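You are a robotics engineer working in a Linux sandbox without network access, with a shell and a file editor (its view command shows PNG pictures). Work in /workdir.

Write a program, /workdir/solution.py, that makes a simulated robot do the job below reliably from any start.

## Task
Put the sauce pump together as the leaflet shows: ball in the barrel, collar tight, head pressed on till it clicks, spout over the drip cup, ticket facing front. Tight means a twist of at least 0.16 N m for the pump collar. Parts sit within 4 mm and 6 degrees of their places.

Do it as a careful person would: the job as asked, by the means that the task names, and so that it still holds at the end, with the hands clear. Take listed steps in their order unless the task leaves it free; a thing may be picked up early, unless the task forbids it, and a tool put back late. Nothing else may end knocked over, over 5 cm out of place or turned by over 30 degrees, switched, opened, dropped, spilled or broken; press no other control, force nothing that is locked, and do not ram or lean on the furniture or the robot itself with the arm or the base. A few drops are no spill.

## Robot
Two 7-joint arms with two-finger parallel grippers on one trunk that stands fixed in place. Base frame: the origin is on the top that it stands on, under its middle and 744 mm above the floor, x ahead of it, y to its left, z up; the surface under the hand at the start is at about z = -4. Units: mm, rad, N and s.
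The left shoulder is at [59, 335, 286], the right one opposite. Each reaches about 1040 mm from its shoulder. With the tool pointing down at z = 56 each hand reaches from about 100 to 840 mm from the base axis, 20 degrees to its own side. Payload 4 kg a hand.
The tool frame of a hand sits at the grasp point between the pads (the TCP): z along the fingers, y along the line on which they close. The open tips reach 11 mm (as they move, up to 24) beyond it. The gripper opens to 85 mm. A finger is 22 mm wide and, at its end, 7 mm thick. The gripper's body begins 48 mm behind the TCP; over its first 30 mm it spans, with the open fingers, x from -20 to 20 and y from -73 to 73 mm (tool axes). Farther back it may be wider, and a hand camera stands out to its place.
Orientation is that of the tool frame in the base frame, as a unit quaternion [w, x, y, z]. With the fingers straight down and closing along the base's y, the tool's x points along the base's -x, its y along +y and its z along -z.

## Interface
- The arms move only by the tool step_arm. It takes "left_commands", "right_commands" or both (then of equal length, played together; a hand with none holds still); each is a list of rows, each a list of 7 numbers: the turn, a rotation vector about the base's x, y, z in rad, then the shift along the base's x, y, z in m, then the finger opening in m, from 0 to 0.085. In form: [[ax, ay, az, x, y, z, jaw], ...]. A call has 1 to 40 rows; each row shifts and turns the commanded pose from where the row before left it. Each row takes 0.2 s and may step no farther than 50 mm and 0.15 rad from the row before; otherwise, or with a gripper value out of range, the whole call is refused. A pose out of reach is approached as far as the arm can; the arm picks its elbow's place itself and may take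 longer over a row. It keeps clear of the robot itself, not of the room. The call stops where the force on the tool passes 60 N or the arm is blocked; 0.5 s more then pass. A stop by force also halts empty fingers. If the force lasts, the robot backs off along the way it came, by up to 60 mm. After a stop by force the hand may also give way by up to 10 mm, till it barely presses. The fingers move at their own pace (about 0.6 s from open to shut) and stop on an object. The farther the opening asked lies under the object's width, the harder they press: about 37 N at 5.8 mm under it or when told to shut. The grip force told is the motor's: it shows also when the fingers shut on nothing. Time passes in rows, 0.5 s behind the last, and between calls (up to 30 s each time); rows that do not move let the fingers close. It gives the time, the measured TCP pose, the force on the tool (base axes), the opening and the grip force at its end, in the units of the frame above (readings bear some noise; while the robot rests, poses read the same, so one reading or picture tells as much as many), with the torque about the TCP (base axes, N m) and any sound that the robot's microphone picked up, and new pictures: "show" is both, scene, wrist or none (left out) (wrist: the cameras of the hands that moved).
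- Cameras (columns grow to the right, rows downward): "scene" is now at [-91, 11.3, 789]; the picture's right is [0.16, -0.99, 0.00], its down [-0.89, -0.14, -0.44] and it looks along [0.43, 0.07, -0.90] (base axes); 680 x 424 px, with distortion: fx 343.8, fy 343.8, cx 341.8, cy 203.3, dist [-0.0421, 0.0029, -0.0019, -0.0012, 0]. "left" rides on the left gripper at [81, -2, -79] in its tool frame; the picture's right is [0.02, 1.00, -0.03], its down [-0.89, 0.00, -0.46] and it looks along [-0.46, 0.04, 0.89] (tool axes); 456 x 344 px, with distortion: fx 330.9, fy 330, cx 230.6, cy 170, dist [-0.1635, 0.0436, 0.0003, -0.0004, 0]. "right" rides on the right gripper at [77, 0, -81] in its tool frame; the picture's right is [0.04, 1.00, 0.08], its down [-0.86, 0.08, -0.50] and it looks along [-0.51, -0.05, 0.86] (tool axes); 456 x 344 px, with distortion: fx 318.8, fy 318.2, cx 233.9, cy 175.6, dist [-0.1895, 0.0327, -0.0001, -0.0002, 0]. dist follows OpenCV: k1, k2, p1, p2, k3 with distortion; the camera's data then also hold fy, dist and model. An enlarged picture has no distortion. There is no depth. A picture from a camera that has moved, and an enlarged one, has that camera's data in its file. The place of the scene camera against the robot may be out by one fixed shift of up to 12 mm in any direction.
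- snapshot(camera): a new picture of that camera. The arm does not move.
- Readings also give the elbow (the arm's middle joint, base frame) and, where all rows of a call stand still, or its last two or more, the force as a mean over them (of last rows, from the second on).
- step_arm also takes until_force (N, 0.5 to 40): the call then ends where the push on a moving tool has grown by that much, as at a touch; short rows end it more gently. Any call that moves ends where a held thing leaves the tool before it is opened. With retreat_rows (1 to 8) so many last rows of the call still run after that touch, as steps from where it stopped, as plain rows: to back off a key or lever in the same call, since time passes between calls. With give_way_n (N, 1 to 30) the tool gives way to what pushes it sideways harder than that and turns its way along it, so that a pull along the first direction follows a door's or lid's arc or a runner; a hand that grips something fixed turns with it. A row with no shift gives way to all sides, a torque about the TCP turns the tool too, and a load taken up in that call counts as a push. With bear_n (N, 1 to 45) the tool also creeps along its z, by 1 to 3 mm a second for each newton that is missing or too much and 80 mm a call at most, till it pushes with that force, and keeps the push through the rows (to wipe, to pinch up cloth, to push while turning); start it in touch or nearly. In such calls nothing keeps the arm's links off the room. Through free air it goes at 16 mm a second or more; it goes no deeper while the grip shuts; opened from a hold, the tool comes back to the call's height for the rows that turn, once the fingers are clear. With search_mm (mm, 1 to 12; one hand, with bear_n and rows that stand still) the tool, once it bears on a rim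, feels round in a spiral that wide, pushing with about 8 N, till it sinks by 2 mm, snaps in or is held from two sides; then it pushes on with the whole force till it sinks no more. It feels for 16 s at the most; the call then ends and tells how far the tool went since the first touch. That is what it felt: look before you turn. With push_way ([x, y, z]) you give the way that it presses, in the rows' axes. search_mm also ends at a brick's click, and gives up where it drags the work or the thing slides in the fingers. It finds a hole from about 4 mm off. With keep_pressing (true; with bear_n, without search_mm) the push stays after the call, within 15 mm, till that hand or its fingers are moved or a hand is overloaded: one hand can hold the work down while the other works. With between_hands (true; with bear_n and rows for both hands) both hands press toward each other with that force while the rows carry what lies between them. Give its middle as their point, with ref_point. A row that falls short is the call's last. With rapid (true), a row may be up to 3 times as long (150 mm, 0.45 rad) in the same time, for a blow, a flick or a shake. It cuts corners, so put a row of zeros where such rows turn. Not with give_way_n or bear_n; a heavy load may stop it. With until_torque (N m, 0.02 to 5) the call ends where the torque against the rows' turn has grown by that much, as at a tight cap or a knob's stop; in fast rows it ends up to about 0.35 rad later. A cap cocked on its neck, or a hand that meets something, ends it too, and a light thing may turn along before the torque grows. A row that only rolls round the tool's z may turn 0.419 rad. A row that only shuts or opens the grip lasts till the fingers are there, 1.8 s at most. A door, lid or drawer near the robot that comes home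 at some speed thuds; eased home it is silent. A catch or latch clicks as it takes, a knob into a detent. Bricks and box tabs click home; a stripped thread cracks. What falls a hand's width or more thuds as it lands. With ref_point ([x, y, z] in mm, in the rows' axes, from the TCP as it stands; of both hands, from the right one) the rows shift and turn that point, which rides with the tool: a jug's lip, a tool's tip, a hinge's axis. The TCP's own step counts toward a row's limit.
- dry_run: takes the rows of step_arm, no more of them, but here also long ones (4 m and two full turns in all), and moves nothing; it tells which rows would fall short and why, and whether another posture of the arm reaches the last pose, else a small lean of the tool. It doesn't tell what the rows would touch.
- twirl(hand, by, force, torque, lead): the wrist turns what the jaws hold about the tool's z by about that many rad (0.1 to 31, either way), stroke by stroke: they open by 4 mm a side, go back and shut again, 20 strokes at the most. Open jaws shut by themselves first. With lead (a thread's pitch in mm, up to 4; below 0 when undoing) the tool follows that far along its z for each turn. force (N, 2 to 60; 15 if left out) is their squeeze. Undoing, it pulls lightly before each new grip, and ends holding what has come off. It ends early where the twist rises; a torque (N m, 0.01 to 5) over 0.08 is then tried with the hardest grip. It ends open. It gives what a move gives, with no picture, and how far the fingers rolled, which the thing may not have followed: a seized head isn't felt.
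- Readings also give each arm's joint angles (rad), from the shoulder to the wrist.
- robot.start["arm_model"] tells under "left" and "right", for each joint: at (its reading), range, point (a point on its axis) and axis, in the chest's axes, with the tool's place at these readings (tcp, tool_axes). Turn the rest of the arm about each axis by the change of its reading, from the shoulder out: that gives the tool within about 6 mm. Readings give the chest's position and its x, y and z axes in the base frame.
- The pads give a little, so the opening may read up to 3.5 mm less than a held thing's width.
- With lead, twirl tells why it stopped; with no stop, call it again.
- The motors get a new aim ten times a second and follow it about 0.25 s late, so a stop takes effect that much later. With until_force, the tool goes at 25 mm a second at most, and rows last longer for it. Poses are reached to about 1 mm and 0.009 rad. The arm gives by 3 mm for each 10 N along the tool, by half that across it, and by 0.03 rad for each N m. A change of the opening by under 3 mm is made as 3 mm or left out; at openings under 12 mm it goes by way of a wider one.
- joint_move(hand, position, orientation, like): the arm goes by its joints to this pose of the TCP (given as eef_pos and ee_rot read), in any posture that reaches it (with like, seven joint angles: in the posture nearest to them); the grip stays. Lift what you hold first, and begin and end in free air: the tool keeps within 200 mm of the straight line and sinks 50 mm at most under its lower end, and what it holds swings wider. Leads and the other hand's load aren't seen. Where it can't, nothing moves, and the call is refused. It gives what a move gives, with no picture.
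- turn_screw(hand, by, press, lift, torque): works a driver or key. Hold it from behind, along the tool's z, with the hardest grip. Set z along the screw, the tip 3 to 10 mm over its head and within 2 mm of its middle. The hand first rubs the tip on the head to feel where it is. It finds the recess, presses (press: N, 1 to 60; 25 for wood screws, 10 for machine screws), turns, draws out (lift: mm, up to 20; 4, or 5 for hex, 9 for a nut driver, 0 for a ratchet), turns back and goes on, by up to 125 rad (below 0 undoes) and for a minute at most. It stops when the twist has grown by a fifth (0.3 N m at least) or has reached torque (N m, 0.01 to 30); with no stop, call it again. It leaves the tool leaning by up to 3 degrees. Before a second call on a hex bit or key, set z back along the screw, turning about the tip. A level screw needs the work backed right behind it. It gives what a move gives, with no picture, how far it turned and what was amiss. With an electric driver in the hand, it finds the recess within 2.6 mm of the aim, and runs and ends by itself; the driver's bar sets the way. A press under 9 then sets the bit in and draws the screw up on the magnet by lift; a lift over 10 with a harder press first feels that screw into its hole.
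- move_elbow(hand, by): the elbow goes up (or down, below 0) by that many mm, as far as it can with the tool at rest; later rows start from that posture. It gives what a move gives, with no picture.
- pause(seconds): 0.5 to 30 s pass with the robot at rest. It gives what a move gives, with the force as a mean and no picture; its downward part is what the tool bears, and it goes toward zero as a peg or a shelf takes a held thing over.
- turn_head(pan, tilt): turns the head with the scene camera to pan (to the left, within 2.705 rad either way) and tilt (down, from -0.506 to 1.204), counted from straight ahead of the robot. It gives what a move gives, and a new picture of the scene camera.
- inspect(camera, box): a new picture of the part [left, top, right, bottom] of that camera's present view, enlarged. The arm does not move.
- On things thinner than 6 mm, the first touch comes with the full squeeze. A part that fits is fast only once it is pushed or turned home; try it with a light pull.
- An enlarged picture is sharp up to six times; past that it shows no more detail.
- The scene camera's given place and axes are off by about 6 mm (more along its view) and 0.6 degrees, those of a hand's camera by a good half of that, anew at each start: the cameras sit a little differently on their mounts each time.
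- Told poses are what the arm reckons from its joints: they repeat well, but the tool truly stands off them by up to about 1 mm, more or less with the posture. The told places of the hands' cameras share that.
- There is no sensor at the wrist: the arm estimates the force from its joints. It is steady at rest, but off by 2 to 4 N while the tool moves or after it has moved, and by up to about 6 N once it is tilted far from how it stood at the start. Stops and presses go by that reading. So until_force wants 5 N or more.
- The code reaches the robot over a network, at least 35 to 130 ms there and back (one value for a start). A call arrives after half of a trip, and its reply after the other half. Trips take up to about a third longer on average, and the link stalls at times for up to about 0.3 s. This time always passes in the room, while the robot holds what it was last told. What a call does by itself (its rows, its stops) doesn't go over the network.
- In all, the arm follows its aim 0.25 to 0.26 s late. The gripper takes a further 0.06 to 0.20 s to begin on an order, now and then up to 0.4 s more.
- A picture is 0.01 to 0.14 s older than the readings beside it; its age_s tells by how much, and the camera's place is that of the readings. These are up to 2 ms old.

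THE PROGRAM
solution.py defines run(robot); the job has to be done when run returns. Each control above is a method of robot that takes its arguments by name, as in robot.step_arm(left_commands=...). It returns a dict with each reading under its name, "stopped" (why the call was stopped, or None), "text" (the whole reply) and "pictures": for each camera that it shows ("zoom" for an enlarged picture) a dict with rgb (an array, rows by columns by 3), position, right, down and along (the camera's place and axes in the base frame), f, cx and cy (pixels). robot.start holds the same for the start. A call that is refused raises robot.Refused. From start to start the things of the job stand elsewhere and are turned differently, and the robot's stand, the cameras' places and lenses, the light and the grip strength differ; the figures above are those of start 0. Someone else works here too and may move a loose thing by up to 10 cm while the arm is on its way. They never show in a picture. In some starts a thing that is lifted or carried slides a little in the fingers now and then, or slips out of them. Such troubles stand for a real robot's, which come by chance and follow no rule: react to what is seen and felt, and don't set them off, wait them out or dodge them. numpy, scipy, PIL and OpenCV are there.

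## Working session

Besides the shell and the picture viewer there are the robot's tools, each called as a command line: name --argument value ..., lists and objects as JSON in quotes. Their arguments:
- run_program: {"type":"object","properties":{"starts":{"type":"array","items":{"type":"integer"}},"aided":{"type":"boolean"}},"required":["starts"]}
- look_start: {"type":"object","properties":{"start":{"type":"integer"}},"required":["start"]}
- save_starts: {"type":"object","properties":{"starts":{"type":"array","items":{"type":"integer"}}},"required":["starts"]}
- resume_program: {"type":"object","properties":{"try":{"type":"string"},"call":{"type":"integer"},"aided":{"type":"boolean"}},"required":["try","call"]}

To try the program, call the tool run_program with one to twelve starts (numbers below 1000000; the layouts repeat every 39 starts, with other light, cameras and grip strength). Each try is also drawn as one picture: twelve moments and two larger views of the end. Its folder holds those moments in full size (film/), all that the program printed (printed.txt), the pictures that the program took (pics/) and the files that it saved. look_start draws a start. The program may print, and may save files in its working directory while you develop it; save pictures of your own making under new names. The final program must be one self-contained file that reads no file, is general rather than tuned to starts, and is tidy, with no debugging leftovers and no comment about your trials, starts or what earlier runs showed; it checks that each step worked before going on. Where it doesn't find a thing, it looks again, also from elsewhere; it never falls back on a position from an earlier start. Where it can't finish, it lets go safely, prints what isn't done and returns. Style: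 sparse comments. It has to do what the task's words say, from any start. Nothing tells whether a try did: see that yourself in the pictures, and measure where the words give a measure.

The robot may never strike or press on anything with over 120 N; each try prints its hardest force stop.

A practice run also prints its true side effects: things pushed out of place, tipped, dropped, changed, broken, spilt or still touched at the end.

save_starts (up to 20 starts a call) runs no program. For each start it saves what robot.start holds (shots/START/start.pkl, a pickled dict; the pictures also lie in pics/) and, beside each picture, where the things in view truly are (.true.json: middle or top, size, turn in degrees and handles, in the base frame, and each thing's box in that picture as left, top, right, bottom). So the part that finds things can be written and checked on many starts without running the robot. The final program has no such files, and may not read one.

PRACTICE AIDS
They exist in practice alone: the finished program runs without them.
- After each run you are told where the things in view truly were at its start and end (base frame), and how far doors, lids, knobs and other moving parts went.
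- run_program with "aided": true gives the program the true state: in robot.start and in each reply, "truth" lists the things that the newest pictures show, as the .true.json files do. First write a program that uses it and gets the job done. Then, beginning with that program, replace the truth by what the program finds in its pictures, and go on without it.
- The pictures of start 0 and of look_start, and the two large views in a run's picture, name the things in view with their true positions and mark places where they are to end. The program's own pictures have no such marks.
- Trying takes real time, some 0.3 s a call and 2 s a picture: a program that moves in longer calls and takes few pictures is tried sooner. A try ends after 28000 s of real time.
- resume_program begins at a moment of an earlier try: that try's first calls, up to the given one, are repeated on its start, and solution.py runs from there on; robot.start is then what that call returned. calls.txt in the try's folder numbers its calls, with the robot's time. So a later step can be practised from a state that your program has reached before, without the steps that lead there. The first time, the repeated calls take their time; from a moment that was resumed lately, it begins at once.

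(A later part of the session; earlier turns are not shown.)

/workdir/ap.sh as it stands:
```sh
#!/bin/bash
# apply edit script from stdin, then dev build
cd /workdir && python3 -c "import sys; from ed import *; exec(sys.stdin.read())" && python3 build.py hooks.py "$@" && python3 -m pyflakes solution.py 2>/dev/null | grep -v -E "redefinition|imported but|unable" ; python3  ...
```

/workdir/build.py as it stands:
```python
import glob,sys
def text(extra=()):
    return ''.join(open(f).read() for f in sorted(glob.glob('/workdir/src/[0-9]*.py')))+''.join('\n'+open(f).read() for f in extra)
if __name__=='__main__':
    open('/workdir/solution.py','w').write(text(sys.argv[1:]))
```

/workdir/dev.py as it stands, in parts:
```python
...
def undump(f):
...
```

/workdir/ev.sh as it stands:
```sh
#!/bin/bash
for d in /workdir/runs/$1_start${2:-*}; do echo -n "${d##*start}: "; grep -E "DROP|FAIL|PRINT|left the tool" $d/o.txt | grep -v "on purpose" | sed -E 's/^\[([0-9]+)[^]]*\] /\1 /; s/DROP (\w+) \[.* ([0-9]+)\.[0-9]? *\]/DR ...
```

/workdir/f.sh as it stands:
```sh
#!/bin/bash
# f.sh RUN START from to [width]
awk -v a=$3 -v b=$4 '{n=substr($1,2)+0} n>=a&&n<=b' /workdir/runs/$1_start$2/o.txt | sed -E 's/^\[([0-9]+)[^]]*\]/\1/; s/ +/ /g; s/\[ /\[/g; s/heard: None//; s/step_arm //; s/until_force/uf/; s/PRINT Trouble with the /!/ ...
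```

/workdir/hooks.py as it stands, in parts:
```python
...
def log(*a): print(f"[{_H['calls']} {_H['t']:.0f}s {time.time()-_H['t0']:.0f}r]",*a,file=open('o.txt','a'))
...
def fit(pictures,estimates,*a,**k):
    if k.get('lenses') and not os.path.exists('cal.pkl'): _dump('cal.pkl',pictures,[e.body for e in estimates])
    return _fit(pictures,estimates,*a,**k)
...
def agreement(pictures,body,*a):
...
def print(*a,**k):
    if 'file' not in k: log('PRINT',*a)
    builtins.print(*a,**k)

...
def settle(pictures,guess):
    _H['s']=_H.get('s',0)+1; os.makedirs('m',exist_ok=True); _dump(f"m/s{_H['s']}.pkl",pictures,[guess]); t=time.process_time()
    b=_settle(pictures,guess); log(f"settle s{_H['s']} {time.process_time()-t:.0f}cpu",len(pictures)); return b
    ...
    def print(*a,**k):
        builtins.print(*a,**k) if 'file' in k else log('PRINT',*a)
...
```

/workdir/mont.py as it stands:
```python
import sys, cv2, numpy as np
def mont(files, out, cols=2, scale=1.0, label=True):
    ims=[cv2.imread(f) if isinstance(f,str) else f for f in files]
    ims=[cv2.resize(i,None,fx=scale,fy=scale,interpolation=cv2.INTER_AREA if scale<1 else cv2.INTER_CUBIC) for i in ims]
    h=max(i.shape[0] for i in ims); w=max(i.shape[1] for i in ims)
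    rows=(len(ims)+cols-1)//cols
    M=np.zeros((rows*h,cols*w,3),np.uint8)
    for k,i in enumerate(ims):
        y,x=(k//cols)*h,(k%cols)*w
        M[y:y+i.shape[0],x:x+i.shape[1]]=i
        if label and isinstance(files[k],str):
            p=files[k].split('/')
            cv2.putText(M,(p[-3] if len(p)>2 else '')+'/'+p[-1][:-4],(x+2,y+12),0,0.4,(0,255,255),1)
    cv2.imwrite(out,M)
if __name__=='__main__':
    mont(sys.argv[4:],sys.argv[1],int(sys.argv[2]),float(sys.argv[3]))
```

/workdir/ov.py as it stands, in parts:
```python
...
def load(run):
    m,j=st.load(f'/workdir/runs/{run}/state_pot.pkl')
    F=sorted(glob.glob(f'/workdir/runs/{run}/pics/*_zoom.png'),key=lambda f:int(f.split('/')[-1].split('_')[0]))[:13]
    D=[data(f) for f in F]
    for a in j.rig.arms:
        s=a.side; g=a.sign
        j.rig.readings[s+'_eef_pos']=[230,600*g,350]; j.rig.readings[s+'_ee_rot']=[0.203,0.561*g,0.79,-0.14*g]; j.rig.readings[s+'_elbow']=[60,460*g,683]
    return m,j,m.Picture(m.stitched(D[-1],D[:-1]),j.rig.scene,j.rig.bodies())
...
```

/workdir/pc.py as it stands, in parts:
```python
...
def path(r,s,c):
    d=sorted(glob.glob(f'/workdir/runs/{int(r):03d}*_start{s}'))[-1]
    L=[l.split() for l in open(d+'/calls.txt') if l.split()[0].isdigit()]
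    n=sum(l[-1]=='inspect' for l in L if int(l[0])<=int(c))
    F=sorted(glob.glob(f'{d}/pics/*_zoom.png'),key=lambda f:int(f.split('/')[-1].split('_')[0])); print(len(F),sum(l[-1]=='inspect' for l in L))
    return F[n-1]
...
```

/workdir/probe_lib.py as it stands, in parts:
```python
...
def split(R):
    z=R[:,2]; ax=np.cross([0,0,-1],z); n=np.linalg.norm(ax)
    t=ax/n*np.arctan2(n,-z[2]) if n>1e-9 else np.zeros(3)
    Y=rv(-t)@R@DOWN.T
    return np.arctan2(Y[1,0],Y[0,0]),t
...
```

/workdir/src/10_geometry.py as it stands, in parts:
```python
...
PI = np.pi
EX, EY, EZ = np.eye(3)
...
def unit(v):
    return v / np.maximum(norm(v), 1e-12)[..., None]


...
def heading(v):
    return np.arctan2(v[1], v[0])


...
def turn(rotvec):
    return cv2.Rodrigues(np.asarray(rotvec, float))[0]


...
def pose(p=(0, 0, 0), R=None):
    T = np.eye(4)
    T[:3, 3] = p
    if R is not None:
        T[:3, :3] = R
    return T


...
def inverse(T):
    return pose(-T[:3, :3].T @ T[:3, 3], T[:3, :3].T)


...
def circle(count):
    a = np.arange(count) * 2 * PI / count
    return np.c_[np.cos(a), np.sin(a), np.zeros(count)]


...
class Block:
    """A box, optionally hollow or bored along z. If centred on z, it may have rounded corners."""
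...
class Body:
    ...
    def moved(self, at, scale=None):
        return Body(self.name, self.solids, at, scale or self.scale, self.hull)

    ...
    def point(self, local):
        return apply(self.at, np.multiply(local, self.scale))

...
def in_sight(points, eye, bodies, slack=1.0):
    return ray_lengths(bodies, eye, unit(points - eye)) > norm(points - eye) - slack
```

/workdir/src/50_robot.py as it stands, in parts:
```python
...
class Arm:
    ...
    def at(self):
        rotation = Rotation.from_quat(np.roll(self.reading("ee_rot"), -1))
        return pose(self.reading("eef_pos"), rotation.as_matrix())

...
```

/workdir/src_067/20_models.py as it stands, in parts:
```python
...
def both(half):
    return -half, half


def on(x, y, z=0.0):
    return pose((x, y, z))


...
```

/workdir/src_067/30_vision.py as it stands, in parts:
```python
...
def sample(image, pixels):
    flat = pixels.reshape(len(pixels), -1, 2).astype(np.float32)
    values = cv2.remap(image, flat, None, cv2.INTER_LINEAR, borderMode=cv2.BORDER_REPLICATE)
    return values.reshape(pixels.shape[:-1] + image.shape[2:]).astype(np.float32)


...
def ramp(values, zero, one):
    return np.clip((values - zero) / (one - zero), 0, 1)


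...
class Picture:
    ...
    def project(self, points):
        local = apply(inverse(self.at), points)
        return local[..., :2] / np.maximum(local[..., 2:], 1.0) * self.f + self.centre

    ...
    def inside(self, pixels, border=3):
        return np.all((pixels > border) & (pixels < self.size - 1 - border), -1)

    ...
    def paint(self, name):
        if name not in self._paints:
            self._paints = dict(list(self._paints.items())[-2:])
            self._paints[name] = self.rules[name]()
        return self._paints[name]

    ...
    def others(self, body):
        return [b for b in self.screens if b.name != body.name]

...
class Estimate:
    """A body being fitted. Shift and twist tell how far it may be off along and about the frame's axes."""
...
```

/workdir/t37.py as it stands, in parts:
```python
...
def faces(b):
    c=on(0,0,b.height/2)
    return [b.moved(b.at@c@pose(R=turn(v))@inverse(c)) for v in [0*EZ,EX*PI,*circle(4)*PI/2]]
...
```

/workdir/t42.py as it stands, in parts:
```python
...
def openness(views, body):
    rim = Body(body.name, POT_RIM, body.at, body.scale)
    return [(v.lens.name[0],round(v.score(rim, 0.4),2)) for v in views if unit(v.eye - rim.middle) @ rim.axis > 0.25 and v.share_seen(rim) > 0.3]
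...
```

```bash
cd /workdir && cat > t43.py <<'EOF'
from dev import *
import re,collections
from multiprocessing import Pool
def feats(f):
    try: P,B,R,L=undump(f)
    except Exception as e: return []
    pot=B[0]; centre=on(0,0,pot.height/2); out=[]
    x,y=np.mgrid[-40:41:2,-40:41:2].reshape(2,-1)
    for way in [0*EX,EX*PI,*circle(4)*PI/2]:
        b=pot.moved(pot.at@centre@pose(R=turn(way))@inverse(centre)); face=b.point(np.c_[x,y,np.full(len(x),101)])
        for p in P:
            fc=unit(p.eye-face.mean(0))@b.axis
            if fc<0.15: continue
            px=p.project(face); seen=p.inside(px)&in_sight(face,p.eye,p.others(pot))
            if seen.mean()<0.5: continue
            g=cv2.GaussianBlur(p.image.astype(np.float32).mean(2),(0,0),1.2); t=p.paint('table')>0.5
            ref=np.median(g[t]) if t.sum()>200 else 120
            v=sample(g,px[seen]); lg=np.log(v+6); A=np.c_[x,y,x*x/40,y*y/40,x*y/40,np.ones(len(x))][seen]
            res=lg-A@np.linalg.lstsq(A,lg,rcond=None)[0]
            out.append((b.axis,p.lens.name[0],fc,np.percentile(v,25)/ref,np.median(v)/ref,res.std()))
    return out
if __name__=='__main__':
    J=[]
    for a in open('potlist.txt').read().split():
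        r,s,ns=a.split(':')
        if r!='068': J+=[(f'{r}:{s}:{n}',f'runs/{r}_start{s}/m/{n}.pkl') for n in ns.split(',')]
    for d in sorted(glob.glob('runs/0[4-7]*_start*')):
        if os.path.exists(d+'/o.txt'):
            J+=[('up',f'{d}/m/{n}.pkl') for n in re.findall(r' m(\d+) pot 0\.[7-9].* tilt [01]\.',open(d+'/o.txt').read())[:2]]
    with Pool(8) as pool: F=pool.map(feats,[f for _,f in J])
    pickle.dump(list(zip(J,F)),open('faces.pkl','wb'))
EOF
python3 t43.py; python3 - <<'EOF'
import pickle,numpy as np
D=pickle.load(open('/workdir/faces.pkl','rb'))
q=[0,2,10,50,90,98,100]
for name,sel in (('side',lambda a:abs(a[2])<0.5),('top',lambda a:a[2]>0.5)):
    X=np.array([f[3:] for (k,_),F in D if k=='up' for f in F if sel(f[0])]); print(name,len(X)); print((100*np.percentile(X,q,axis=0).T).round(1))
for (k,_),F in D:
    if k in '046:79:10 046:79:11 046:79:32 048:79:50 048:79:90 050:79:2 050:79:3 050:79:11 050:79:13 063:128:19 063:128:23 065:128:5 071:170:23 071:170:24 071:170:26 072:170:7 072:170:8 072:170:12'.split():
        print(k,*[f"{'T' if a[2]>0.5 else int(np.degrees(np.arctan2(a[1],a[0])))}{c}:{100*lo:.0f}/{100*m:.0f}/{100*r:.0f}" for a,c,fc,lo,m,r in F])
EOF
```

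```text
side 359
[[  9.4  10.1  13.5  20.9  31.8  38.9 134.3]
 [ 11.2  13.8  17.4  23.4  36.6  45.3 158.7]
 [  1.6   2.1   2.5   4.1  22.   27.8  41.5]]
top 250
[[  0.6   0.8   1.7   5.9  17.8  26.7  35.2]
 [  2.    2.7   4.   10.7  22.9  30.5 130.6]
 [  6.8  10.1  15.7  23.8  38.1  45.5  57.9]]
046:79:10 Ts:43/44/15 Tl:61/69/3 Tr:51/56/6 96l:3/7/27 -83s:20/24/6 -83r:15/19/5 -173s:32/46/20
046:79:11 -83s:20/23/5 -83r:15/19/4 96l:3/7/26 Ts:42/44/17 Tl:61/69/3 Tr:54/59/3 -173s:32/43/20
046:79:32 -82s:20/23/5 -82r:16/19/4 Ts:41/43/8 Tl:44/65/6 Tr:57/62/4 6l:23/26/5 -173s:30/39/13
048:79:50 96l:3/11/24 -83s:22/27/5 -83r:15/18/5 Ts:40/46/2 Tl:50/54/6 Tr:51/61/3 -173s:19/22/6
048:79:90 -83s:21/23/5 -83r:14/18/5 96l:4/16/25 Ts:41/47/20 Tl:47/51/7 Tr:51/61/3 -173s:19/25/28
050:79:2 97l:3/7/27 -82s:20/23/5 -82r:16/19/4 Ts:43/44/16 Tl:62/70/3 Tr:55/61/4 -173s:30/39/19
050:79:3 97l:4/8/27 -82s:20/23/4 -82r:16/19/4 Ts:42/44/16 Tl:63/70/3 Tr:56/62/3 -173s:30/39/19
050:79:11 -82s:21/24/4 -82r:17/20/4 Ts:42/45/20 Tl:43/52/3 Tr:57/63/4 6l:20/22/5 -173s:28/34/18
050:79:13 94l:3/11/23 -85s:21/25/5 -85r:15/19/5 Ts:40/45/9 Tl:46/49/5 Tr:50/61/3 -175s:21/26/19
063:128:19 -92r:13/15/27 177s:16/20/4 Ts:52/62/3 Tl:46/52/5 Tr:55/60/3
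063:128:23 -92r:14/17/32 177s:17/21/5 Ts:55/62/2 Tl:46/51/8 Tr:57/62/4
065:128:5 87l:1/2/18 -92r:17/19/26 177s:19/22/5 Ts:53/61/2 Tl:126/158/6 Tr:53/59/3
071:170:23 -140s:8/13/14 -140r:2/3/25 -50r:9/11/6 129l:16/17/8 Ts:44/50/9 Tl:36/40/4 Tr:48/55/5
071:170:24 -140s:9/15/14 -140r:2/3/23 39l:11/12/5 -50r:9/11/6 Ts:36/39/6 Tl:72/81/8 Tr:44/50/6
071:170:26 -140s:2/6/14 -140r:1/2/22 -50r:7/9/6 Ts:46/55/9 Tl:33/36/6 Tr:45/52/7
072:170:7 -82l:1/3/17 -82r:1/2/15 -172r:22/39/5 Tr:47/56/4
072:170:8 97l:14/19/5 -82s:6/9/20 -82r:1/3/19 -172s:17/19/3 -172r:23/39/5 Ts:54/62/3 Tr:46/56/5
072:170:12 -81s:7/10/22 -81r:1/3/24 98l:17/19/4 -171s:13/17/4 -171r:19/30/6 Ts:47/54/2 Tl:41/50/5 Tr:45/50/5
```

```bash
cd /workdir && ./ap.sh <<'EOF'
cut('60',"def find_mouth(pictures, pot):","def settle(",'''def openness(pictures, pot):
    """From 1 where the pot's top looks like a hollow, dark and uneven, to -1 where it looks like a wall."""
    x, y = np.mgrid[-40:41:2, -40:41:2].reshape(2, -1)
    face, votes = pot.point(np.c_[x, y, np.full(len(x), 101)]), []
    terms = np.c_[x, y, x * x, x * y, y * y, np.ones(len(x))]
    for picture in pictures:
        pixels, grey, table = picture.project(face), picture.image.mean(2, np.float32), picture.paint("table") > 0.5
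        light = sample(cv2.GaussianBlur(grey, (0, 0), 1.2), pixels) / (np.median(grey[table]) if table.sum() > 200 else 120)
        seen = picture.inside(pixels) & in_sight(face, picture.eye, picture.others(pot)) & (light < 0.85)
        if unit(picture.eye - face.mean(0)) @ pot.axis > 0.15 and seen.mean() > 0.5:
            shade = np.log(light[seen] + 0.05)
            uneven = np.median(np.abs(shade - terms[seen] @ np.linalg.lstsq(terms[seen], shade, rcond=None)[0]))
            votes.append(1.2 * ramp(uneven, 0.04, 0.085) + 0.8 * ramp(np.percentile(light[seen], 25), 0.14, 0.05) - 1)
    return np.mean(votes or 0)


def find_mouth(pictures, pot):
    """Turns the pot, a cube from outside, so that its open face is where the pictures show it."""

    def fitted(body):
        views = [copy(picture) for picture in pictures]
        body, = fit(views, [Estimate(body, 6, 0.15, 0.001, pose(body.middle))], 6, 4)
        return agreement(views, body) + openness(views, body) / 3 + 0.05 * (body.axis @ pot.axis > 0.7), body

    centre, turns = on(0, 0, pot.height / 2), [0 * EX, EX * PI, *circle(4) * PI / 2]
    tries = [pot.moved(pot.at @ centre @ pose(R=turn(way)) @ inverse(centre)) for way in turns]
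    top, *sides = (openness(pictures, body) for body in tries)
    if top > max(sides):
        return pot
    merit, best = max(map(fitted, tries), key=first)
    return fitted(best)[1] if merit > 0.55 and best.axis @ pot.axis < 0.7 else pot


''')
sub('20','''POT_RIM = [Block("black", both(46.9), both(46.9), (100.5, 100.6), rims=(1,))]
''','')
EOF
cat > t44.py <<'EOF'
from dev import *
from multiprocessing import Pool
def ev(a):
    k,f=a
    try: P,B,R,L=undump(f)
    except Exception as e: return None
    pot=B[0]; centre=on(0,0,pot.height/2)
    o=[openness(P,pot.moved(pot.at@centre@pose(R=turn(w))@inverse(centre))) for w in [0*EX,EX*PI,*circle(4)*PI/2]]
    return k,f,o,find_mouth(P,pot).axis
if __name__=='__main__':
    J=[j for j,_ in pickle.load(open('faces.pkl','rb'))]
    with Pool(8) as pool: R=[r for r in pool.map(ev,J,1) if r]
    U=[r for r in R if r[0]=='up']; q=[0,2,10,50,90,98,100]
    print(len(U),'top',np.percentile([r[2][0] for r in U],q).round(2).tolist(),'side',np.percentile([x for r in U for x in r[2][1:] if x],q).round(2).tolist(),'flipped',[r[1] for r in U if r[3][2]<0.9])
    last=None
    for k,f,o,a in R:
        if k!='up':
            if k[:7]!=last: print('\n'+k[:7],end=' '); last=k[:7]
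            print(f"{'U' if a[2]>.5 else 'D' if a[2]<-.5 else int(np.degrees(heading(a)))}({max(o):.1f})",end=' ')
EOF
python3 t44.py
```

```text
86 top [0.07, 0.12, 0.35, 0.68, 0.96, 1.0, 1.0] side [-1.0, -1.0, -1.0, -1.0, -0.69, -0.27, 0.59] flipped []

046:79: 97(1.0) 97(1.0) 97(1.0) 97(1.0) 97(1.0) 97(1.0) 97(1.0) 97(1.0) 97(1.0) 97(1.0) 97(0.0) 97(0.0) 97(0.0) 97(0.0) 97(0.0) 97(0.0) 97(0.0) 97(0.0) 97(0.0) 97(0.0) 97(0.0) 97(0.0) 
048:79: 97(1.0) 97(1.0) 97(1.0) 97(1.0) 97(1.0) 97(1.0) 97(1.0) 97(1.0) 97(1.0) 97(1.0) 97(0.0) -83(0.0) 97(0.0) 97(0.0) 96(1.0) 96(1.0) 96(1.0) 96(1.0) 96(1.0) 96(1.0) 96(1.0) 96(1.0) 96(1.0) 96(1.0) 96(1.0) 96(1.0) 96(1.0) 96(1.0) 96(1.0) 96(1.0) 96(1.0) 96(1.0) 96(1.0) 96(1.0) 96(1.0) 96(1.0) 96(1.0) 96(1.0) 96(1.0) 96(1.0) 96(1.0) 96(1.0) 
050:79: 97(1.0) 97(1.0) 97(0.0) 94(1.0) 94(1.0) 
063:128 87(0.0) 87(0.0) 
065:128 87(0.0) 87(1.0) 
071:170 -140(0.8) -140(0.8) -140(0.8) -140(1.0) -140(1.0) -140(1.0) -140(1.0) -140(1.0) -140(1.0) 
072:170 -140(0.8) -140(0.7) -140(0.8) -83(1.0) -82(1.0) -82(1.0) -81(1.0) -80(1.0) -81(0.9) -80(1.0) -81(0.9) -80(1.0) -81(0.9) -80(1.0) -81(0.9) -80(1.0) -81(0.9) -80(1.0) -81(0.9) -80(1.0) -81(0.9) -80(1.0) -81(0.9) -80(1.0) -81(0.9) -80(1.0) 
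```

resume_program --try "071_start170" --call 203 --aided true

```text
start 170: the program ran to its end; ended at 308 s after 84 calls; force stops 0; side effects: none; picture: runs/073_start170/film.png
truly, at the start (base frame, mm): square sauce pot middle [471.0, 461.0, 42.0], turned 2.0 degrees; sauce pot lid middle [327.0, 324.0, 7.0], turned -172.0 degrees; pump barrel middle [411.0, -74.0, 61.0], turned -145.0 degrees; valve ball middle [368.0, -147.0, 5.0], turned -68.0 degrees; pump spring middle [495.0, 11.0, 10.0], turned 70.0 degrees; pump plunger middle [460.0, -214.0, 1.0], turned -127.0 degrees; drip cup middle [196.0, -164.0, 5.0], turned 130.0 degrees; oyster sauce ticket middle [209.0, 407.0, 20.0], turned 87.0 degrees; pump collar middle [169.0, 29.0, 8.0], turned 36.0 degrees; pump head middle [293.0, -290.0, 6.0], turned -95.0 degrees; draining board middle [390.0, -103.0, 14.0], turned -68.0 degrees; leaflet middle [645.0, 145.0, 119.0], turned -84.0 degrees; ticket rest middle [209.0, 407.0, 0.0], turned -93.0 degrees; tasting cups carton middle [622.0, -347.0, 99.0], turned -55.0 degrees
truly, at the end (base frame, mm): square sauce pot middle [378.0, 132.0, 47.0], turned 92.0 degrees; sauce pot lid middle [327.0, 324.0, 7.0], turned -172.0 degrees; pump barrel middle [411.0, -74.0, 61.0], turned -145.0 degrees; pump spring middle [495.0, 11.0, 10.0], turned 70.0 degrees; pump plunger middle [460.0, -214.0, 1.0], turned -127.0 degrees; drip cup middle [196.0, -164.0, 5.0], turned 130.0 degrees; oyster sauce ticket middle [209.0, 407.0, 20.0], turned 87.0 degrees; pump collar middle [169.0, 29.0, 8.0], turned 36.0 degrees; pump head middle [293.0, -290.0, 6.0], turned -95.0 degrees; ticket rest middle [209.0, 407.0, 0.0], turned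 -93.0 degrees
```

```bash
cd /workdir && ./f.sh 073 170 195 2000 110 | grep -v "plan pot\| m[0-9]* pot" | head -30; cat drop.full
```

```text
206 left {'uf': 6.0} pos [298.5, 476.6, 100.5] F [-0.7, -0.9, -0.9] open 85.3 TOUCH 
207 left {'bear_n': 12.0, 'push_way': [0, 0, -1]} pos [299.8, 477.9, 100.1] F [-0.6, 0.9, 10.5] open 85.5 stop
222 left {'uf': 8.0} pos [353.3, 429.4, 50.6] F [0.6, -2.4, -1.2] open 16.8 stop: 
229 slide [-0.3 -0.5 0.1] [0.6 -0.2 -0. ]
231 left {'uf': 6.0} pos [425.2, 141.3, 101.8] F [-1.9, 2.2, 0.0] open 2.8 TOUCH 
236 miss pot 0.5 0.5 0.8
240 END maxrss 311 cpu 27
{"pot":0.4,"lid":0.4,"barrel":0.5,"ball":0.5,"spring":0.6,"plunger":0.5,"collar":0.7,"head":0.8,"cup":0.8,"ticket":0.8}
```

```bash
cd /workdir && mv resume.txt resume.off; echo '{"pot":0.9,"lid":0.4,"barrel":0.4,"ball":0.3,"spring":0.4,"plunger":0.5,"collar":0.6,"head":0.7,"cup":0.7,"ticket":0.7}' > drop.json; python3 build.py hooks.py; python3 lint.py | head -4; rm -rf src_074; cp -r src src_074
```

```text
ARITY 1999 set()
ARITY 2443 ', '.join((part for part in PARTS if part not in job.done))
UNDEF top self
unused []
```

run_program --starts '[197,198,200,203,206,210,212,219]' --aided true

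```text
start 197: the program ran to its end; ended at 1691 s after 1238 calls; force stops 0; side effects: none; picture: runs/074_start197/film.png
truly, at the start (base frame, mm): square sauce pot middle [347.0, 99.0, 40.0], turned -106.0 degrees; sauce pot lid middle [131.0, 195.0, 5.0], turned 149.0 degrees; pump barrel middle [427.0, -222.0, 59.0], turned -99.0 degrees; valve ball middle [288.0, -265.0, 3.0], turned 107.0 degrees; pump spring middle [115.0, -72.0, 8.0], turned 66.0 degrees; pump plunger middle [411.0, -380.0, 24.0], turned -164.0 degrees; drip cup middle [176.0, -322.0, 4.0], turned 105.0 degrees; oyster sauce ticket middle [368.0, 256.0, 18.0], turned 142.0 degrees; pump collar middle [91.0, -220.0, 6.0], turned -105.0 degrees; pump head middle [269.0, -406.0, 4.0], turned -83.0 degrees; tasting cups carton middle [549.0, -517.0, 98.0], turned -76.0 degrees; leaflet middle [575.0, -99.0, 124.0], turned -95.0 degrees; draining board middle [355.0, -243.0, 13.0], turned -124.0 degrees
truly, at the end (base frame, mm): square sauce pot middle [313.0, -20.0, 46.0], turned -93.0 degrees; sauce pot lid middle [314.0, -19.0, 103.0], turned 176.0 degrees; pump barrel middle [314.0, -20.0, 69.0], turned 111.0 degrees; pump plunger middle [314.0, -17.0, 146.0], turned 128.0 degrees; drip cup middle [222.0, -18.0, 9.0], turned -113.0 degrees; oyster sauce ticket middle [263.0, -115.0, 20.0], turned -91.0 degrees; pump collar middle [314.0, -19.0, 120.0], turned -141.0 degrees; pump head middle [293.0, 21.0, 174.0], turned -150.0 degrees; child shirts carton middle [494.0, 789.0, 98.0], turned -93.0 degrees; tasting cups carton middle [549.0, -517.0, 98.0], turned -76.0 degrees

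start 198: the program ran to its end; ended at 1016 s after 866 calls; force stops 0; side effects: none; picture: runs/074_start198/film.png
truly, at the start (base frame, mm): square sauce pot middle [406.0, 344.0, 49.0], turned 117.0 degrees; sauce pot lid middle [218.0, 387.0, 14.0], turned -13.0 degrees; pump barrel middle [325.0, -117.0, 68.0], turned -163.0 degrees; pump spring middle [93.0, 121.0, 16.0], turned -62.0 degrees; pump plunger middle [239.0, -13.0, 32.0], turned 165.0 degrees; drip cup middle [145.0, -30.0, 12.0], turned 118.0 degrees; oyster sauce ticket middle [335.0, 524.0, 27.0], turned 113.0 degrees; pump collar middle [92.0, -126.0, 15.0], turned -119.0 degrees; pump head middle [82.0, -233.0, 13.0], turned -77.0 degrees; leaflet middle [502.0, 40.0, 123.0], turned -91.0 degrees; draining board middle [278.0, -121.0, 21.0], turned -100.0 degrees; tasting cups carton middle [569.0, 585.0, 107.0], turned -128.0 degrees; tasting cups carton middle [538.0, -338.0, 107.0], turned -102.0 degrees; ticket rest middle [335.0, 524.0, 7.0], turned -67.0 degrees
truly, at the end (base frame, mm): square sauce pot middle [291.0, 168.0, 55.0], turned -5.0 degrees; sauce pot lid middle [291.0, 168.0, 112.0], turned 175.0 degrees; pump plunger middle [291.0, 168.0, 156.0], turned 158.0 degrees; drip cup middle [199.0, 172.0, 18.0], turned 145.0 degrees; oyster sauce ticket middle [332.0, 534.0, 27.0], turned 112.0 degrees; pump collar middle [291.0, 168.0, 130.0], turned 95.0 degrees; pump head middle [251.0, 171.0, 192.0], turned -93.0 degrees; ticket rest middle [336.0, 524.0, 7.0], turned -68.0 degrees; tasting cups carton middle [569.0, 585.0, 107.0], turned -128.0 degrees

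start 200: the program ran to its end; ended at 714 s after 634 calls; force stops 3, the hardest at 68 N; side effects: none; picture: runs/074_start200/film.png
truly, at the start (base frame, mm): square sauce pot middle [415.0, 289.0, 47.0], turned -160.0 degrees; sauce pot lid middle [104.0, 170.0, 12.0], turned -126.0 degrees; pump barrel middle [460.0, -193.0, 67.0], turned 145.0 degrees; valve ball middle [380.0, -206.0, 10.0], turned 132.0 degrees; pump spring middle [485.0, -88.0, 15.0], turned -113.0 degrees; pump plunger middle [307.0, -70.0, 36.0], turned 146.0 degrees; drip cup middle [220.0, -20.0, 10.0], turned -86.0 degrees; oyster sauce ticket middle [357.0, 409.0, 25.0], turned 111.0 degrees; pump collar middle [104.0, -197.0, 13.0], turned -83.0 degrees; pump head middle [243.0, -384.0, 11.0], turned 62.0 degrees; draining board middle [399.0, -202.0, 19.0], turned -90.0 degrees; tasting cups carton middle [672.0, -385.0, 92.0], turned -89.0 degrees; leaflet middle [627.0, 24.0, 124.0], turned -93.0 degrees; ticket rest middle [357.0, 409.0, 5.0], turned -69.0 degrees
truly, at the end (base frame, mm): square sauce pot middle [376.0, 55.0, 53.0], turned 180.0 degrees; sauce pot lid middle [375.0, 56.0, 112.0], turned 180.0 degrees; pump barrel middle [376.0, 55.0, 77.0], turned 165.0 degrees; pump spring middle [378.0, 49.0, 150.0], turned -156.0 degrees; pump plunger middle [335.0, 223.0, 31.0], turned 144.0 degrees; drip cup middle [220.0, -20.0, 10.0], turned -86.0 degrees; oyster sauce ticket middle [357.0, 409.0, 25.0], turned 111.0 degrees; pump collar middle [104.0, -197.0, 13.0], turned -83.0 degrees; pump head middle [243.0, -384.0, 11.0], turned 62.0 degrees; ticket rest middle [357.0, 409.0, 5.0], turned -69.0 degrees

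start 203: the program ran to its end; ended at 720 s after 716 calls; force stops 0; side effects: none; picture: runs/074_start203/film.png
truly, at the start (base frame, mm): square sauce pot middle [403.0, 215.0, 42.0], turned 10.0 degrees; sauce pot lid middle [219.0, 4.0, 5.0], turned -80.0 degrees; pump barrel middle [481.0, -325.0, 62.0], turned 162.0 degrees; valve ball middle [415.0, -420.0, 3.0], turned 95.0 degrees; pump spring middle [297.0, -474.0, 8.0], turned 52.0 degrees; drip cup middle [190.0, -318.0, 3.0], turned -48.0 degrees; oyster sauce ticket middle [224.0, 160.0, 19.0], turned 136.0 degrees; pump collar middle [326.0, -371.0, 6.0], turned 15.0 degrees; pump head middle [457.0, -499.0, 4.0], turned -122.0 degrees; tasting cups carton middle [647.0, -573.0, 95.0], turned -29.0 degrees; leaflet middle [649.0, -126.0, 117.0], turned -80.0 degrees; draining board middle [456.0, -373.0, 13.0], turned -95.0 degrees
truly, at the end (base frame, mm): square sauce pot middle [372.0, -128.0, 48.0], turned 6.0 degrees; sauce pot lid middle [372.0, -129.0, 108.0], turned -84.0 degrees; pump barrel middle [373.0, -129.0, 73.0], turned -18.0 degrees; valve ball middle [372.0, -129.0, 75.0], turned 117.0 degrees; pump plunger middle [458.0, -474.0, -1.0], turned 54.0 degrees; drip cup middle [276.0, -136.0, 9.0], turned -54.0 degrees; oyster sauce ticket middle [332.0, -233.0, 21.0], turned -84.0 degrees; pump collar middle [326.0, -371.0, 6.0], turned 15.0 degrees; pump head middle [457.0, -499.0, 4.0], turned -122.0 degrees; child shirts carton middle [449.0, 696.0, 86.0], turned -86.0 degrees; folded red t-shirt middle [1.0, 803.0, 42.0], turned -84.0 degrees

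start 206: the program ran to its end; ended at 1199 s after 848 calls; force stops 0; side effects: none; picture: runs/074_start206/film.png
truly, at the start (base frame, mm): square sauce pot middle [431.0, 174.0, 42.0], turned 67.0 degrees; sauce pot lid middle [168.0, 182.0, 5.0], turned 152.0 degrees; pump barrel middle [473.0, -285.0, 62.0], turned -130.0 degrees; valve ball middle [344.0, -314.0, 3.0], turned 57.0 degrees; pump spring middle [164.0, -114.0, 8.0], turned 55.0 degrees; pump plunger middle [374.0, -154.0, 31.0], turned -28.0 degrees; drip cup middle [247.0, -281.0, 4.0], turned -43.0 degrees; oyster sauce ticket middle [318.0, 217.0, 19.0], turned 94.0 degrees; pump collar middle [120.0, -202.0, 6.0], turned -109.0 degrees; pump head middle [397.0, -466.0, 4.0], turned -8.0 degrees; leaflet middle [589.0, -32.0, 115.0], turned -96.0 degrees; tasting cups carton middle [582.0, -530.0, 84.0], turned -138.0 degrees; draining board middle [407.0, -314.0, 13.0], turned -107.0 degrees; tasting cups carton middle [671.0, 365.0, 84.0], turned -75.0 degrees; ticket rest middle [318.0, 217.0, -2.0], turned -86.0 degrees
truly, at the end (base frame, mm): square sauce pot middle [376.0, -37.0, 48.0], turned -96.0 degrees; sauce pot lid middle [375.0, -37.0, 109.0], turned 84.0 degrees; pump barrel middle [374.0, -36.0, 73.0], turned -121.0 degrees; pump plunger middle [374.0, -37.0, 154.0], turned 0.0 degrees; drip cup middle [280.0, -30.0, 9.0], turned 132.0 degrees; oyster sauce ticket middle [319.0, -136.0, 21.0], turned -94.0 degrees; pump collar middle [375.0, -37.0, 127.0], turned -47.0 degrees; pump head middle [332.0, -34.0, 193.0], turned -94.0 degrees; tasting cups carton middle [582.0, -530.0, 84.0], turned -138.0 degrees

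start 210: the program ran to its end; ended at 1105 s after 898 calls; force stops 0; side effects: none; picture: runs/074_start210/film.png
truly, at the start (base frame, mm): square sauce pot middle [413.0, 356.0, 39.0], turned 166.0 degrees; sauce pot lid middle [352.0, 169.0, 4.0], turned 92.0 degrees; pump barrel middle [375.0, -229.0, 58.0], turned 44.0 degrees; valve ball middle [300.0, -269.0, 3.0], turned 173.0 degrees; pump spring middle [361.0, -158.0, 7.0], turned -128.0 degrees; pump plunger middle [295.0, -317.0, 23.0], turned -79.0 degrees; drip cup middle [169.0, -283.0, 3.0], turned 95.0 degrees; oyster sauce ticket middle [220.0, 306.0, 17.0], turned 89.0 degrees; pump collar middle [162.0, -102.0, 6.0], turned -56.0 degrees; pump head middle [328.0, -425.0, 4.0], turned -73.0 degrees; leaflet middle [539.0, 56.0, 132.0], turned -90.0 degrees; tasting cups carton middle [561.0, -451.0, 94.0], turned -61.0 degrees; draining board middle [337.0, -237.0, 12.0], turned -91.0 degrees; tasting cups carton middle [604.0, 454.0, 94.0], turned -67.0 degrees
truly, at the end (base frame, mm): square sauce pot middle [328.0, 15.0, 45.0], turned -90.0 degrees; sauce pot lid middle [327.0, 15.0, 101.0], turned -1.0 degrees; pump barrel middle [328.0, 16.0, 68.0], turned 120.0 degrees; pump plunger middle [328.0, 16.0, 144.0], turned -94.0 degrees; drip cup middle [237.0, 16.0, 8.0], turned -85.0 degrees; oyster sauce ticket middle [281.0, -81.0, 19.0], turned -91.0 degrees; pump collar middle [58.0, -76.0, 15.0], turned 158.0 degrees; pump head middle [328.0, -425.0, 4.0], turned -73.0 degrees; child shirts carton middle [502.0, 826.0, 84.0], turned -92.0 degrees; tasting cups carton middle [561.0, -451.0, 94.0], turned -61.0 degrees

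start 212: the program ran to its end; ended at 1982 s after 1449 calls; force stops 0; side effects: pump spring was dropped, not set down; picture: runs/074_start212/film.png
truly, at the start (base frame, mm): square sauce pot middle [325.0, 196.0, 43.0], turned 13.0 degrees; sauce pot lid middle [163.0, 176.0, 7.0], turned -9.0 degrees; pump barrel middle [415.0, -187.0, 62.0], turned 73.0 degrees; valve ball middle [355.0, -253.0, 5.0], turned -108.0 degrees; pump spring middle [347.0, 81.0, 10.0], turned -4.0 degrees; pump plunger middle [556.0, -283.0, 26.0], turned 36.0 degrees; drip cup middle [178.0, -195.0, 6.0], turned -78.0 degrees; oyster sauce ticket middle [267.0, 358.0, 20.0], turned 31.0 degrees; pump collar middle [192.0, -109.0, 8.0], turned -61.0 degrees; pump head middle [363.0, -377.0, 6.0], turned -81.0 degrees; tasting cups carton middle [606.0, -468.0, 93.0], turned -96.0 degrees; draining board middle [383.0, -244.0, 15.0], turned -85.0 degrees; leaflet middle [630.0, 3.0, 135.0], turned -91.0 degrees; ticket rest middle [267.0, 358.0, 1.0], turned -149.0 degrees; tasting cups carton middle [630.0, 438.0, 93.0], turned -89.0 degrees
truly, at the end (base frame, mm):

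start 219: the program ran to its end; ended at 814 s after 935 calls; force stops 0; side effects: pump ball on the floor; picture: runs/074_start219/film.png
truly, at the start (base frame, mm): square sauce pot middle [389.0, 181.0, 42.0], turned 173.0 degrees; sauce pot lid middle [173.0, 60.0, 6.0], turned 4.0 degrees; pump barrel middle [384.0, -229.0, 63.0], turned -68.0 degrees; pump spring middle [476.0, -6.0, 9.0], turned 98.0 degrees; pump plunger middle [155.0, -79.0, 0.0], turned 94.0 degrees; drip cup middle [194.0, -259.0, 4.0], turned -59.0 degrees; oyster sauce ticket middle [340.0, 326.0, 19.0], turned 74.0 degrees; pump collar middle [81.0, -184.0, 7.0], turned -78.0 degrees; pump head middle [224.0, -432.0, 5.0], turned -9.0 degrees; leaflet middle [621.0, -54.0, 116.0], turned -89.0 degrees; draining board middle [339.0, -255.0, 13.0], turned -101.0 degrees; tasting cups carton middle [596.0, -545.0, 88.0], turned -98.0 degrees; tasting cups carton middle [682.0, 392.0, 88.0], turned -85.0 degrees; ticket rest middle [340.0, 326.0, -1.0], turned -106.0 degrees
truly, at the end (base frame, mm): square sauce pot middle [359.0, -27.0, 48.0], turned 84.0 degrees; sauce pot lid middle [358.0, -27.0, 109.0], turned -6.0 degrees; pump barrel middle [359.0, -27.0, 73.0], turned -61.0 degrees; pump spring middle [476.0, -6.0, 9.0], turned 98.0 degrees; pump plunger middle [155.0, -79.0, 0.0], turned 94.0 degrees; drip cup middle [262.0, -18.0, 10.0], turned -166.0 degrees; oyster sauce ticket middle [299.0, -123.0, 21.0], turned -96.0 degrees; pump collar middle [81.0, -184.0, 7.0], turned -78.0 degrees; pump head middle [224.0, -432.0, 5.0], turned -9.0 degrees
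```

```bash
cd /workdir && ./ev.sh 074
```

```text
197: 206 DROP lid z173|259 DROP barrel z205|2x 309 fingers did not get hold of barrel.|448 DROP spring z130|722 DROP plunger z228|1003 DROP cup z90|1042 fingers did not get hold of cup.|1138 DROP ticket z238|
198: 126 DROP pot z233|194 no clear way for right hand.|214 DROP lid z191|288 DROP barrel z197|547 DROP head z129|658 DROP cup z278|753 left hand fell short.|766  SLIP|766 it slipped out of fingers.|807 no clear way for left hand.|3x 831 left hand fell short.|851 FAIL ticket|
200: 123 DROP pot z196|327 DROP lid z186|407 DROP barrel z311|548 DROP spring z199|2x 599 left hand met something.|621 PRINT Stopped: hands keep meeting things on their way. Not done: plunger, collar, head, cup, ticket.|
203: 154 DROP pot z199|262 DROP barrel z316|417 spring does not line up.|458 DROP plunger z226|4x 496 no hand can get at plunger.|517 FAIL plunger|534 DROP cup z85|614 DROP ticket z239|
206: 123 DROP pot z227|218 DROP lid z181|379 DROP plunger z199|522 DROP head z255|2x 624 no hand can get at head.|779 DROP ticket z177|
210: 122 DROP pot z204|405 DROP barrel z283|517 DROP spring z208|702 DROP collar z271|4x 754 no hand can get at collar.|772 FAIL collar|819 DROP ticket z204|
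212: 135 DROP pot z221|302 DROP spring z194|324 DROP plunger z231|447 DROP collar z259|4x 762 collar does not go in.|916 FAIL collar|946 DROP cup z87|1018 DROP ticket z208|1266 no way to grip ticket.|1323  SLIP|1323 it slipped out of fingers.|1371  SLIP|1371 it slipped out of fingers.|
219: 167 DROP pot z229|284 DROP barrel z307|360  SLIP|360 it slipped out of fingers.|4x 411 no hand can get at ball.|556 FAIL ball|575 DROP cup z88|724 DROP ticket z239|769  SLIP|769 it slipped out of fingers.|
```

```bash
cd /workdir; grep -E "miss head|m[0-9]+ head" runs/074_start197/o.txt | tail -3 | cut -c1-120; ./f.sh 074 197 995 1240 135 | grep -v "plan \| m[0-9]* " | head -40; echo; ./f.sh 074 198 738 835 150 | grep -v " m[0-9]* " | head -36
```

```text
[964 1181s 2053r] miss head 0.3 4.4 0.5
[990 1216s 2113r] m115 head 0.80 s0.81/0.82@1.0 l0.92/0.92@1.0 r0.76/0.79@1.0 at [271.3 -19.8 180.2] tilt 1.5 err [ 0.3 
[990 1216s 2113r] miss head 1.2 -1.1 1.5
999 left {'uf': 8.0} pos [181.3, -318.4, 25.6] F [0.2, 0.8, -2.2] open 64.1 stop: 
1003 DROP cup [167.6 -244.8 90. ]
1003 !cup: dropped on purpose.
1006 miss cup 4.5 -0.1 2.3
1039 right {'uf': 8.0} pos [213.6, -6.8, 30.9] F [1.4, 1.2, 2.0] open 85.3 stop: 
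1042 !cup: the fingers did not get hold of the cup.
1052 miss cup 1.8 0.8 8.0
1100 left {'uf': 8.0} pos [201.1, -264.8, 25.6] F [0.3, 0.6, -1.9] open 63.2 stop: 
1106 slide [-1.9 0.1 -1.3] [-0.3 -0.6 0.7]
1109 slide [-0.3 0.1 -0.2] [-0.2 -0.1 0.5]
1111 left {'uf': 6.0} pos [216.1, -20.8, 31.6] F [-0.2, 0.1, -2.0] open 49.6 TOUCH 
1115 slide [-0.1 0.1 -0.3] [-0.3 -0.4 0.8]
1117 left {'uf': 6.0} pos [215.8, -21.1, 30.8] F [-1.8, 0.4, -2.6] open 49.6 TOUCH 
1121 miss cup 1.5 0.2 0.4
1121 STEP ticket
1121 miss ticket 386.4 -4.3 127.2
1134 right {'uf': 8.0} pos [365.4, 258.5, 51.7] F [2.8, -1.1, 0.0] open 17.1 stop: 
1138 right {} pos [364.2, 253.7, 238.2] F [4.0, 0.4, -0.2] open 18.0 stop: heard: thud
1138 DROP ticket [364.2 253.7 238.2]
1138 !ticket: dropped on purpose.
1167 miss ticket 453.8 -47.6 147.7
1177 left {'uf': 6.0} pos [449.3, 280.3, 10.9] F [-0.6, 0.1, -0.7] open 64.4 TOUCH 
1178 left {'uf': 8.0} pos [448.7, 280.7, 14.2] F [-1.3, -0.2, -2.7] open 64.4 stop: 
1186 slide [-0.8 0.3 -0.4] [0.3 -0.4 0.4]
1191 right {'uf': 8.0} pos [432.3, 87.4, 229.8] F [1.8, -0.2, -0.3] open 17.7 stop: 
1203 slide [-0.7 0.3 -0.5] [0.1 -0.2 -0.1]
1205 right {'uf': 6.0} pos [264.1, -121.1, 51.3] F [2.0, 0.9, -1.8] open 3.5 TOUCH 
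1209 miss ticket 4.9 -0.4 5.6
1221 left {'uf': 8.0} pos [258.1, -118.3, 51.5] F [-0.2, 0.0, -1.2] open 17.7 stop: 
1227 slide [-0.2 -0.2 -1.8] [0.3 -0.3 -0.2]
1229 left {'uf': 6.0} pos [264.2, -118.3, 51.3] F [0.2, 0.9, -1.5] open 3.5 TOUCH 
1234 miss ticket 0.7 0.6 1.0
1238 END maxrss 345 cpu 588

738 slide [-0.5 0. -1.3] [0.1 -0.5 -0.2]
740 right {'uf': 6.0} pos [192.0, 173.1, 40.1] F [-0.4, -1.4, -0.8] open 50.4 TOUCH 
744 miss cup 1.4 0.0 0.4
744 STEP ticket
744 miss ticket 463.1 -5.7 154.4
744 plan ticket 0.0r left cost 2.9 grip 1.3 tilt 12 roll 1.2
749 DRY left hand would fall short: row 1, 2, 3, 4 (row 1: joint 6, 7 at its end (1 is at the shoulder); short by 21.0 mm and 0.052 rad; another postu
750 DRY left hand would fall short: row 1, 2, 3, 4, 5 (row 1: joint 6, 7 at its end (1 is at the shoulder); short by 25.0 mm and 0.0 rad; another post
751 DRY left hand would fall short: row 1, 2, 3, 4, 5, 6 (row 1: joint 6, 7 at its end (1 is at the shoulder); short by 25.0 mm and 0.0 rad; another p
752 DRY left hand would fall short: row 1, 2, 4, 5, 6, 7 (row 1: joint 6, 7 at its end (1 is at the shoulder); short by 25.0 mm and 0.0 rad; another p
753 !ticket: the left hand fell short.
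753 miss ticket 463.1 -5.7 154.4
753 plan ticket 0.2r left cost 10.4 grip 1.3 tilt 12 roll -2.0
758 plan ticket 0.2r left cost 9.8 grip 1.3 tilt 12 roll -2.0
764 left {'uf': 8.0} pos [333.9, 526.8, 59.5] F [-2.1, 2.0, -0.3] open 18.0 stop: 
766 left {} pos [333.4, 527.6, 96.3] F [-0.6, 1.1, -0.5] open 0.0 stop: stopped in row 5 (left hand): the held thing left the tool; the comman 
766 !ticket: it slipped out of the fingers.
788 miss ticket 470.1 -1.8 154.4
788 plan ticket 0.2r left cost 10.4 grip 1.3 tilt 12 roll -2.0
795 left {'uf': 8.0} pos [330.9, 536.4, 59.9] F [-0.8, 1.8, 0.6] open 17.6 stop: 
798 DRY left hand would fall short: row 11, 12, 13, 14, 15, 16 (row 11: joint 6, 7 at its end (1 is at the shoulder); short by 58.0 mm and 0.244 rad; 
799 DRY left hand would fall short: row 11, 12, 13, 14, 15, 16, 17, 18 (row 11: joint 6, 7 at its end (1 is at the shoulder); short by 9.0 mm and 0.03
800 DRY left hand would fall short: row 12, 13, 14, 15, 16, 17, 18, 19, 20 (row 12: joint 6, 7 at its end (1 is at the shoulder); short by 26.0 mm and
801 DRY left hand would fall short: row 9, 10, 11, 12, 13, 14, 15 (row 9: joint 6, 7 at its end (1 is at the shoulder); short by 49.0 mm and 0.209 rad
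803 JOINT left [-0.127, 0.159, 0.773, 1.164, 2.843, -1.943, -1.288]
804 REFUSED joint_move was refused: it found no way there; nothing moved
804 REFUSED joint_move was refused: it found no way there; nothing moved
805 DRY left hand would fall short: row 7, 8, 9, 10, 11, 12, 13, 14, 15, 16, 17, 18 (row 7: joint 6, 7 at its end (1 is at the shoulder); short by 29.
805 JOINT left [0.916, 0.347, 1.587, 1.168, 2.674, -1.925, -2.496]
806 REFUSED joint_move was refused: it found no way there; nothing moved
806 REFUSED joint_move was refused: it found no way there; nothing moved
807 DRY left hand would fall short: row 3, 4, 5, 6, 7, 8, 9, 10, 11, 12, 13, 14 (row 3: joint 6, 7 at its end (1 is at the shoulder); short by 29.0 mm
807 REFUSED joint_move was refused: it found no way there; nothing moved
807 REFUSED joint_move was refused: it found no way there; nothing moved
807 REFUSED joint_move was refused: it found no way there; nothing moved
807 REFUSED joint_move was refused: it found no way there; nothing moved
```

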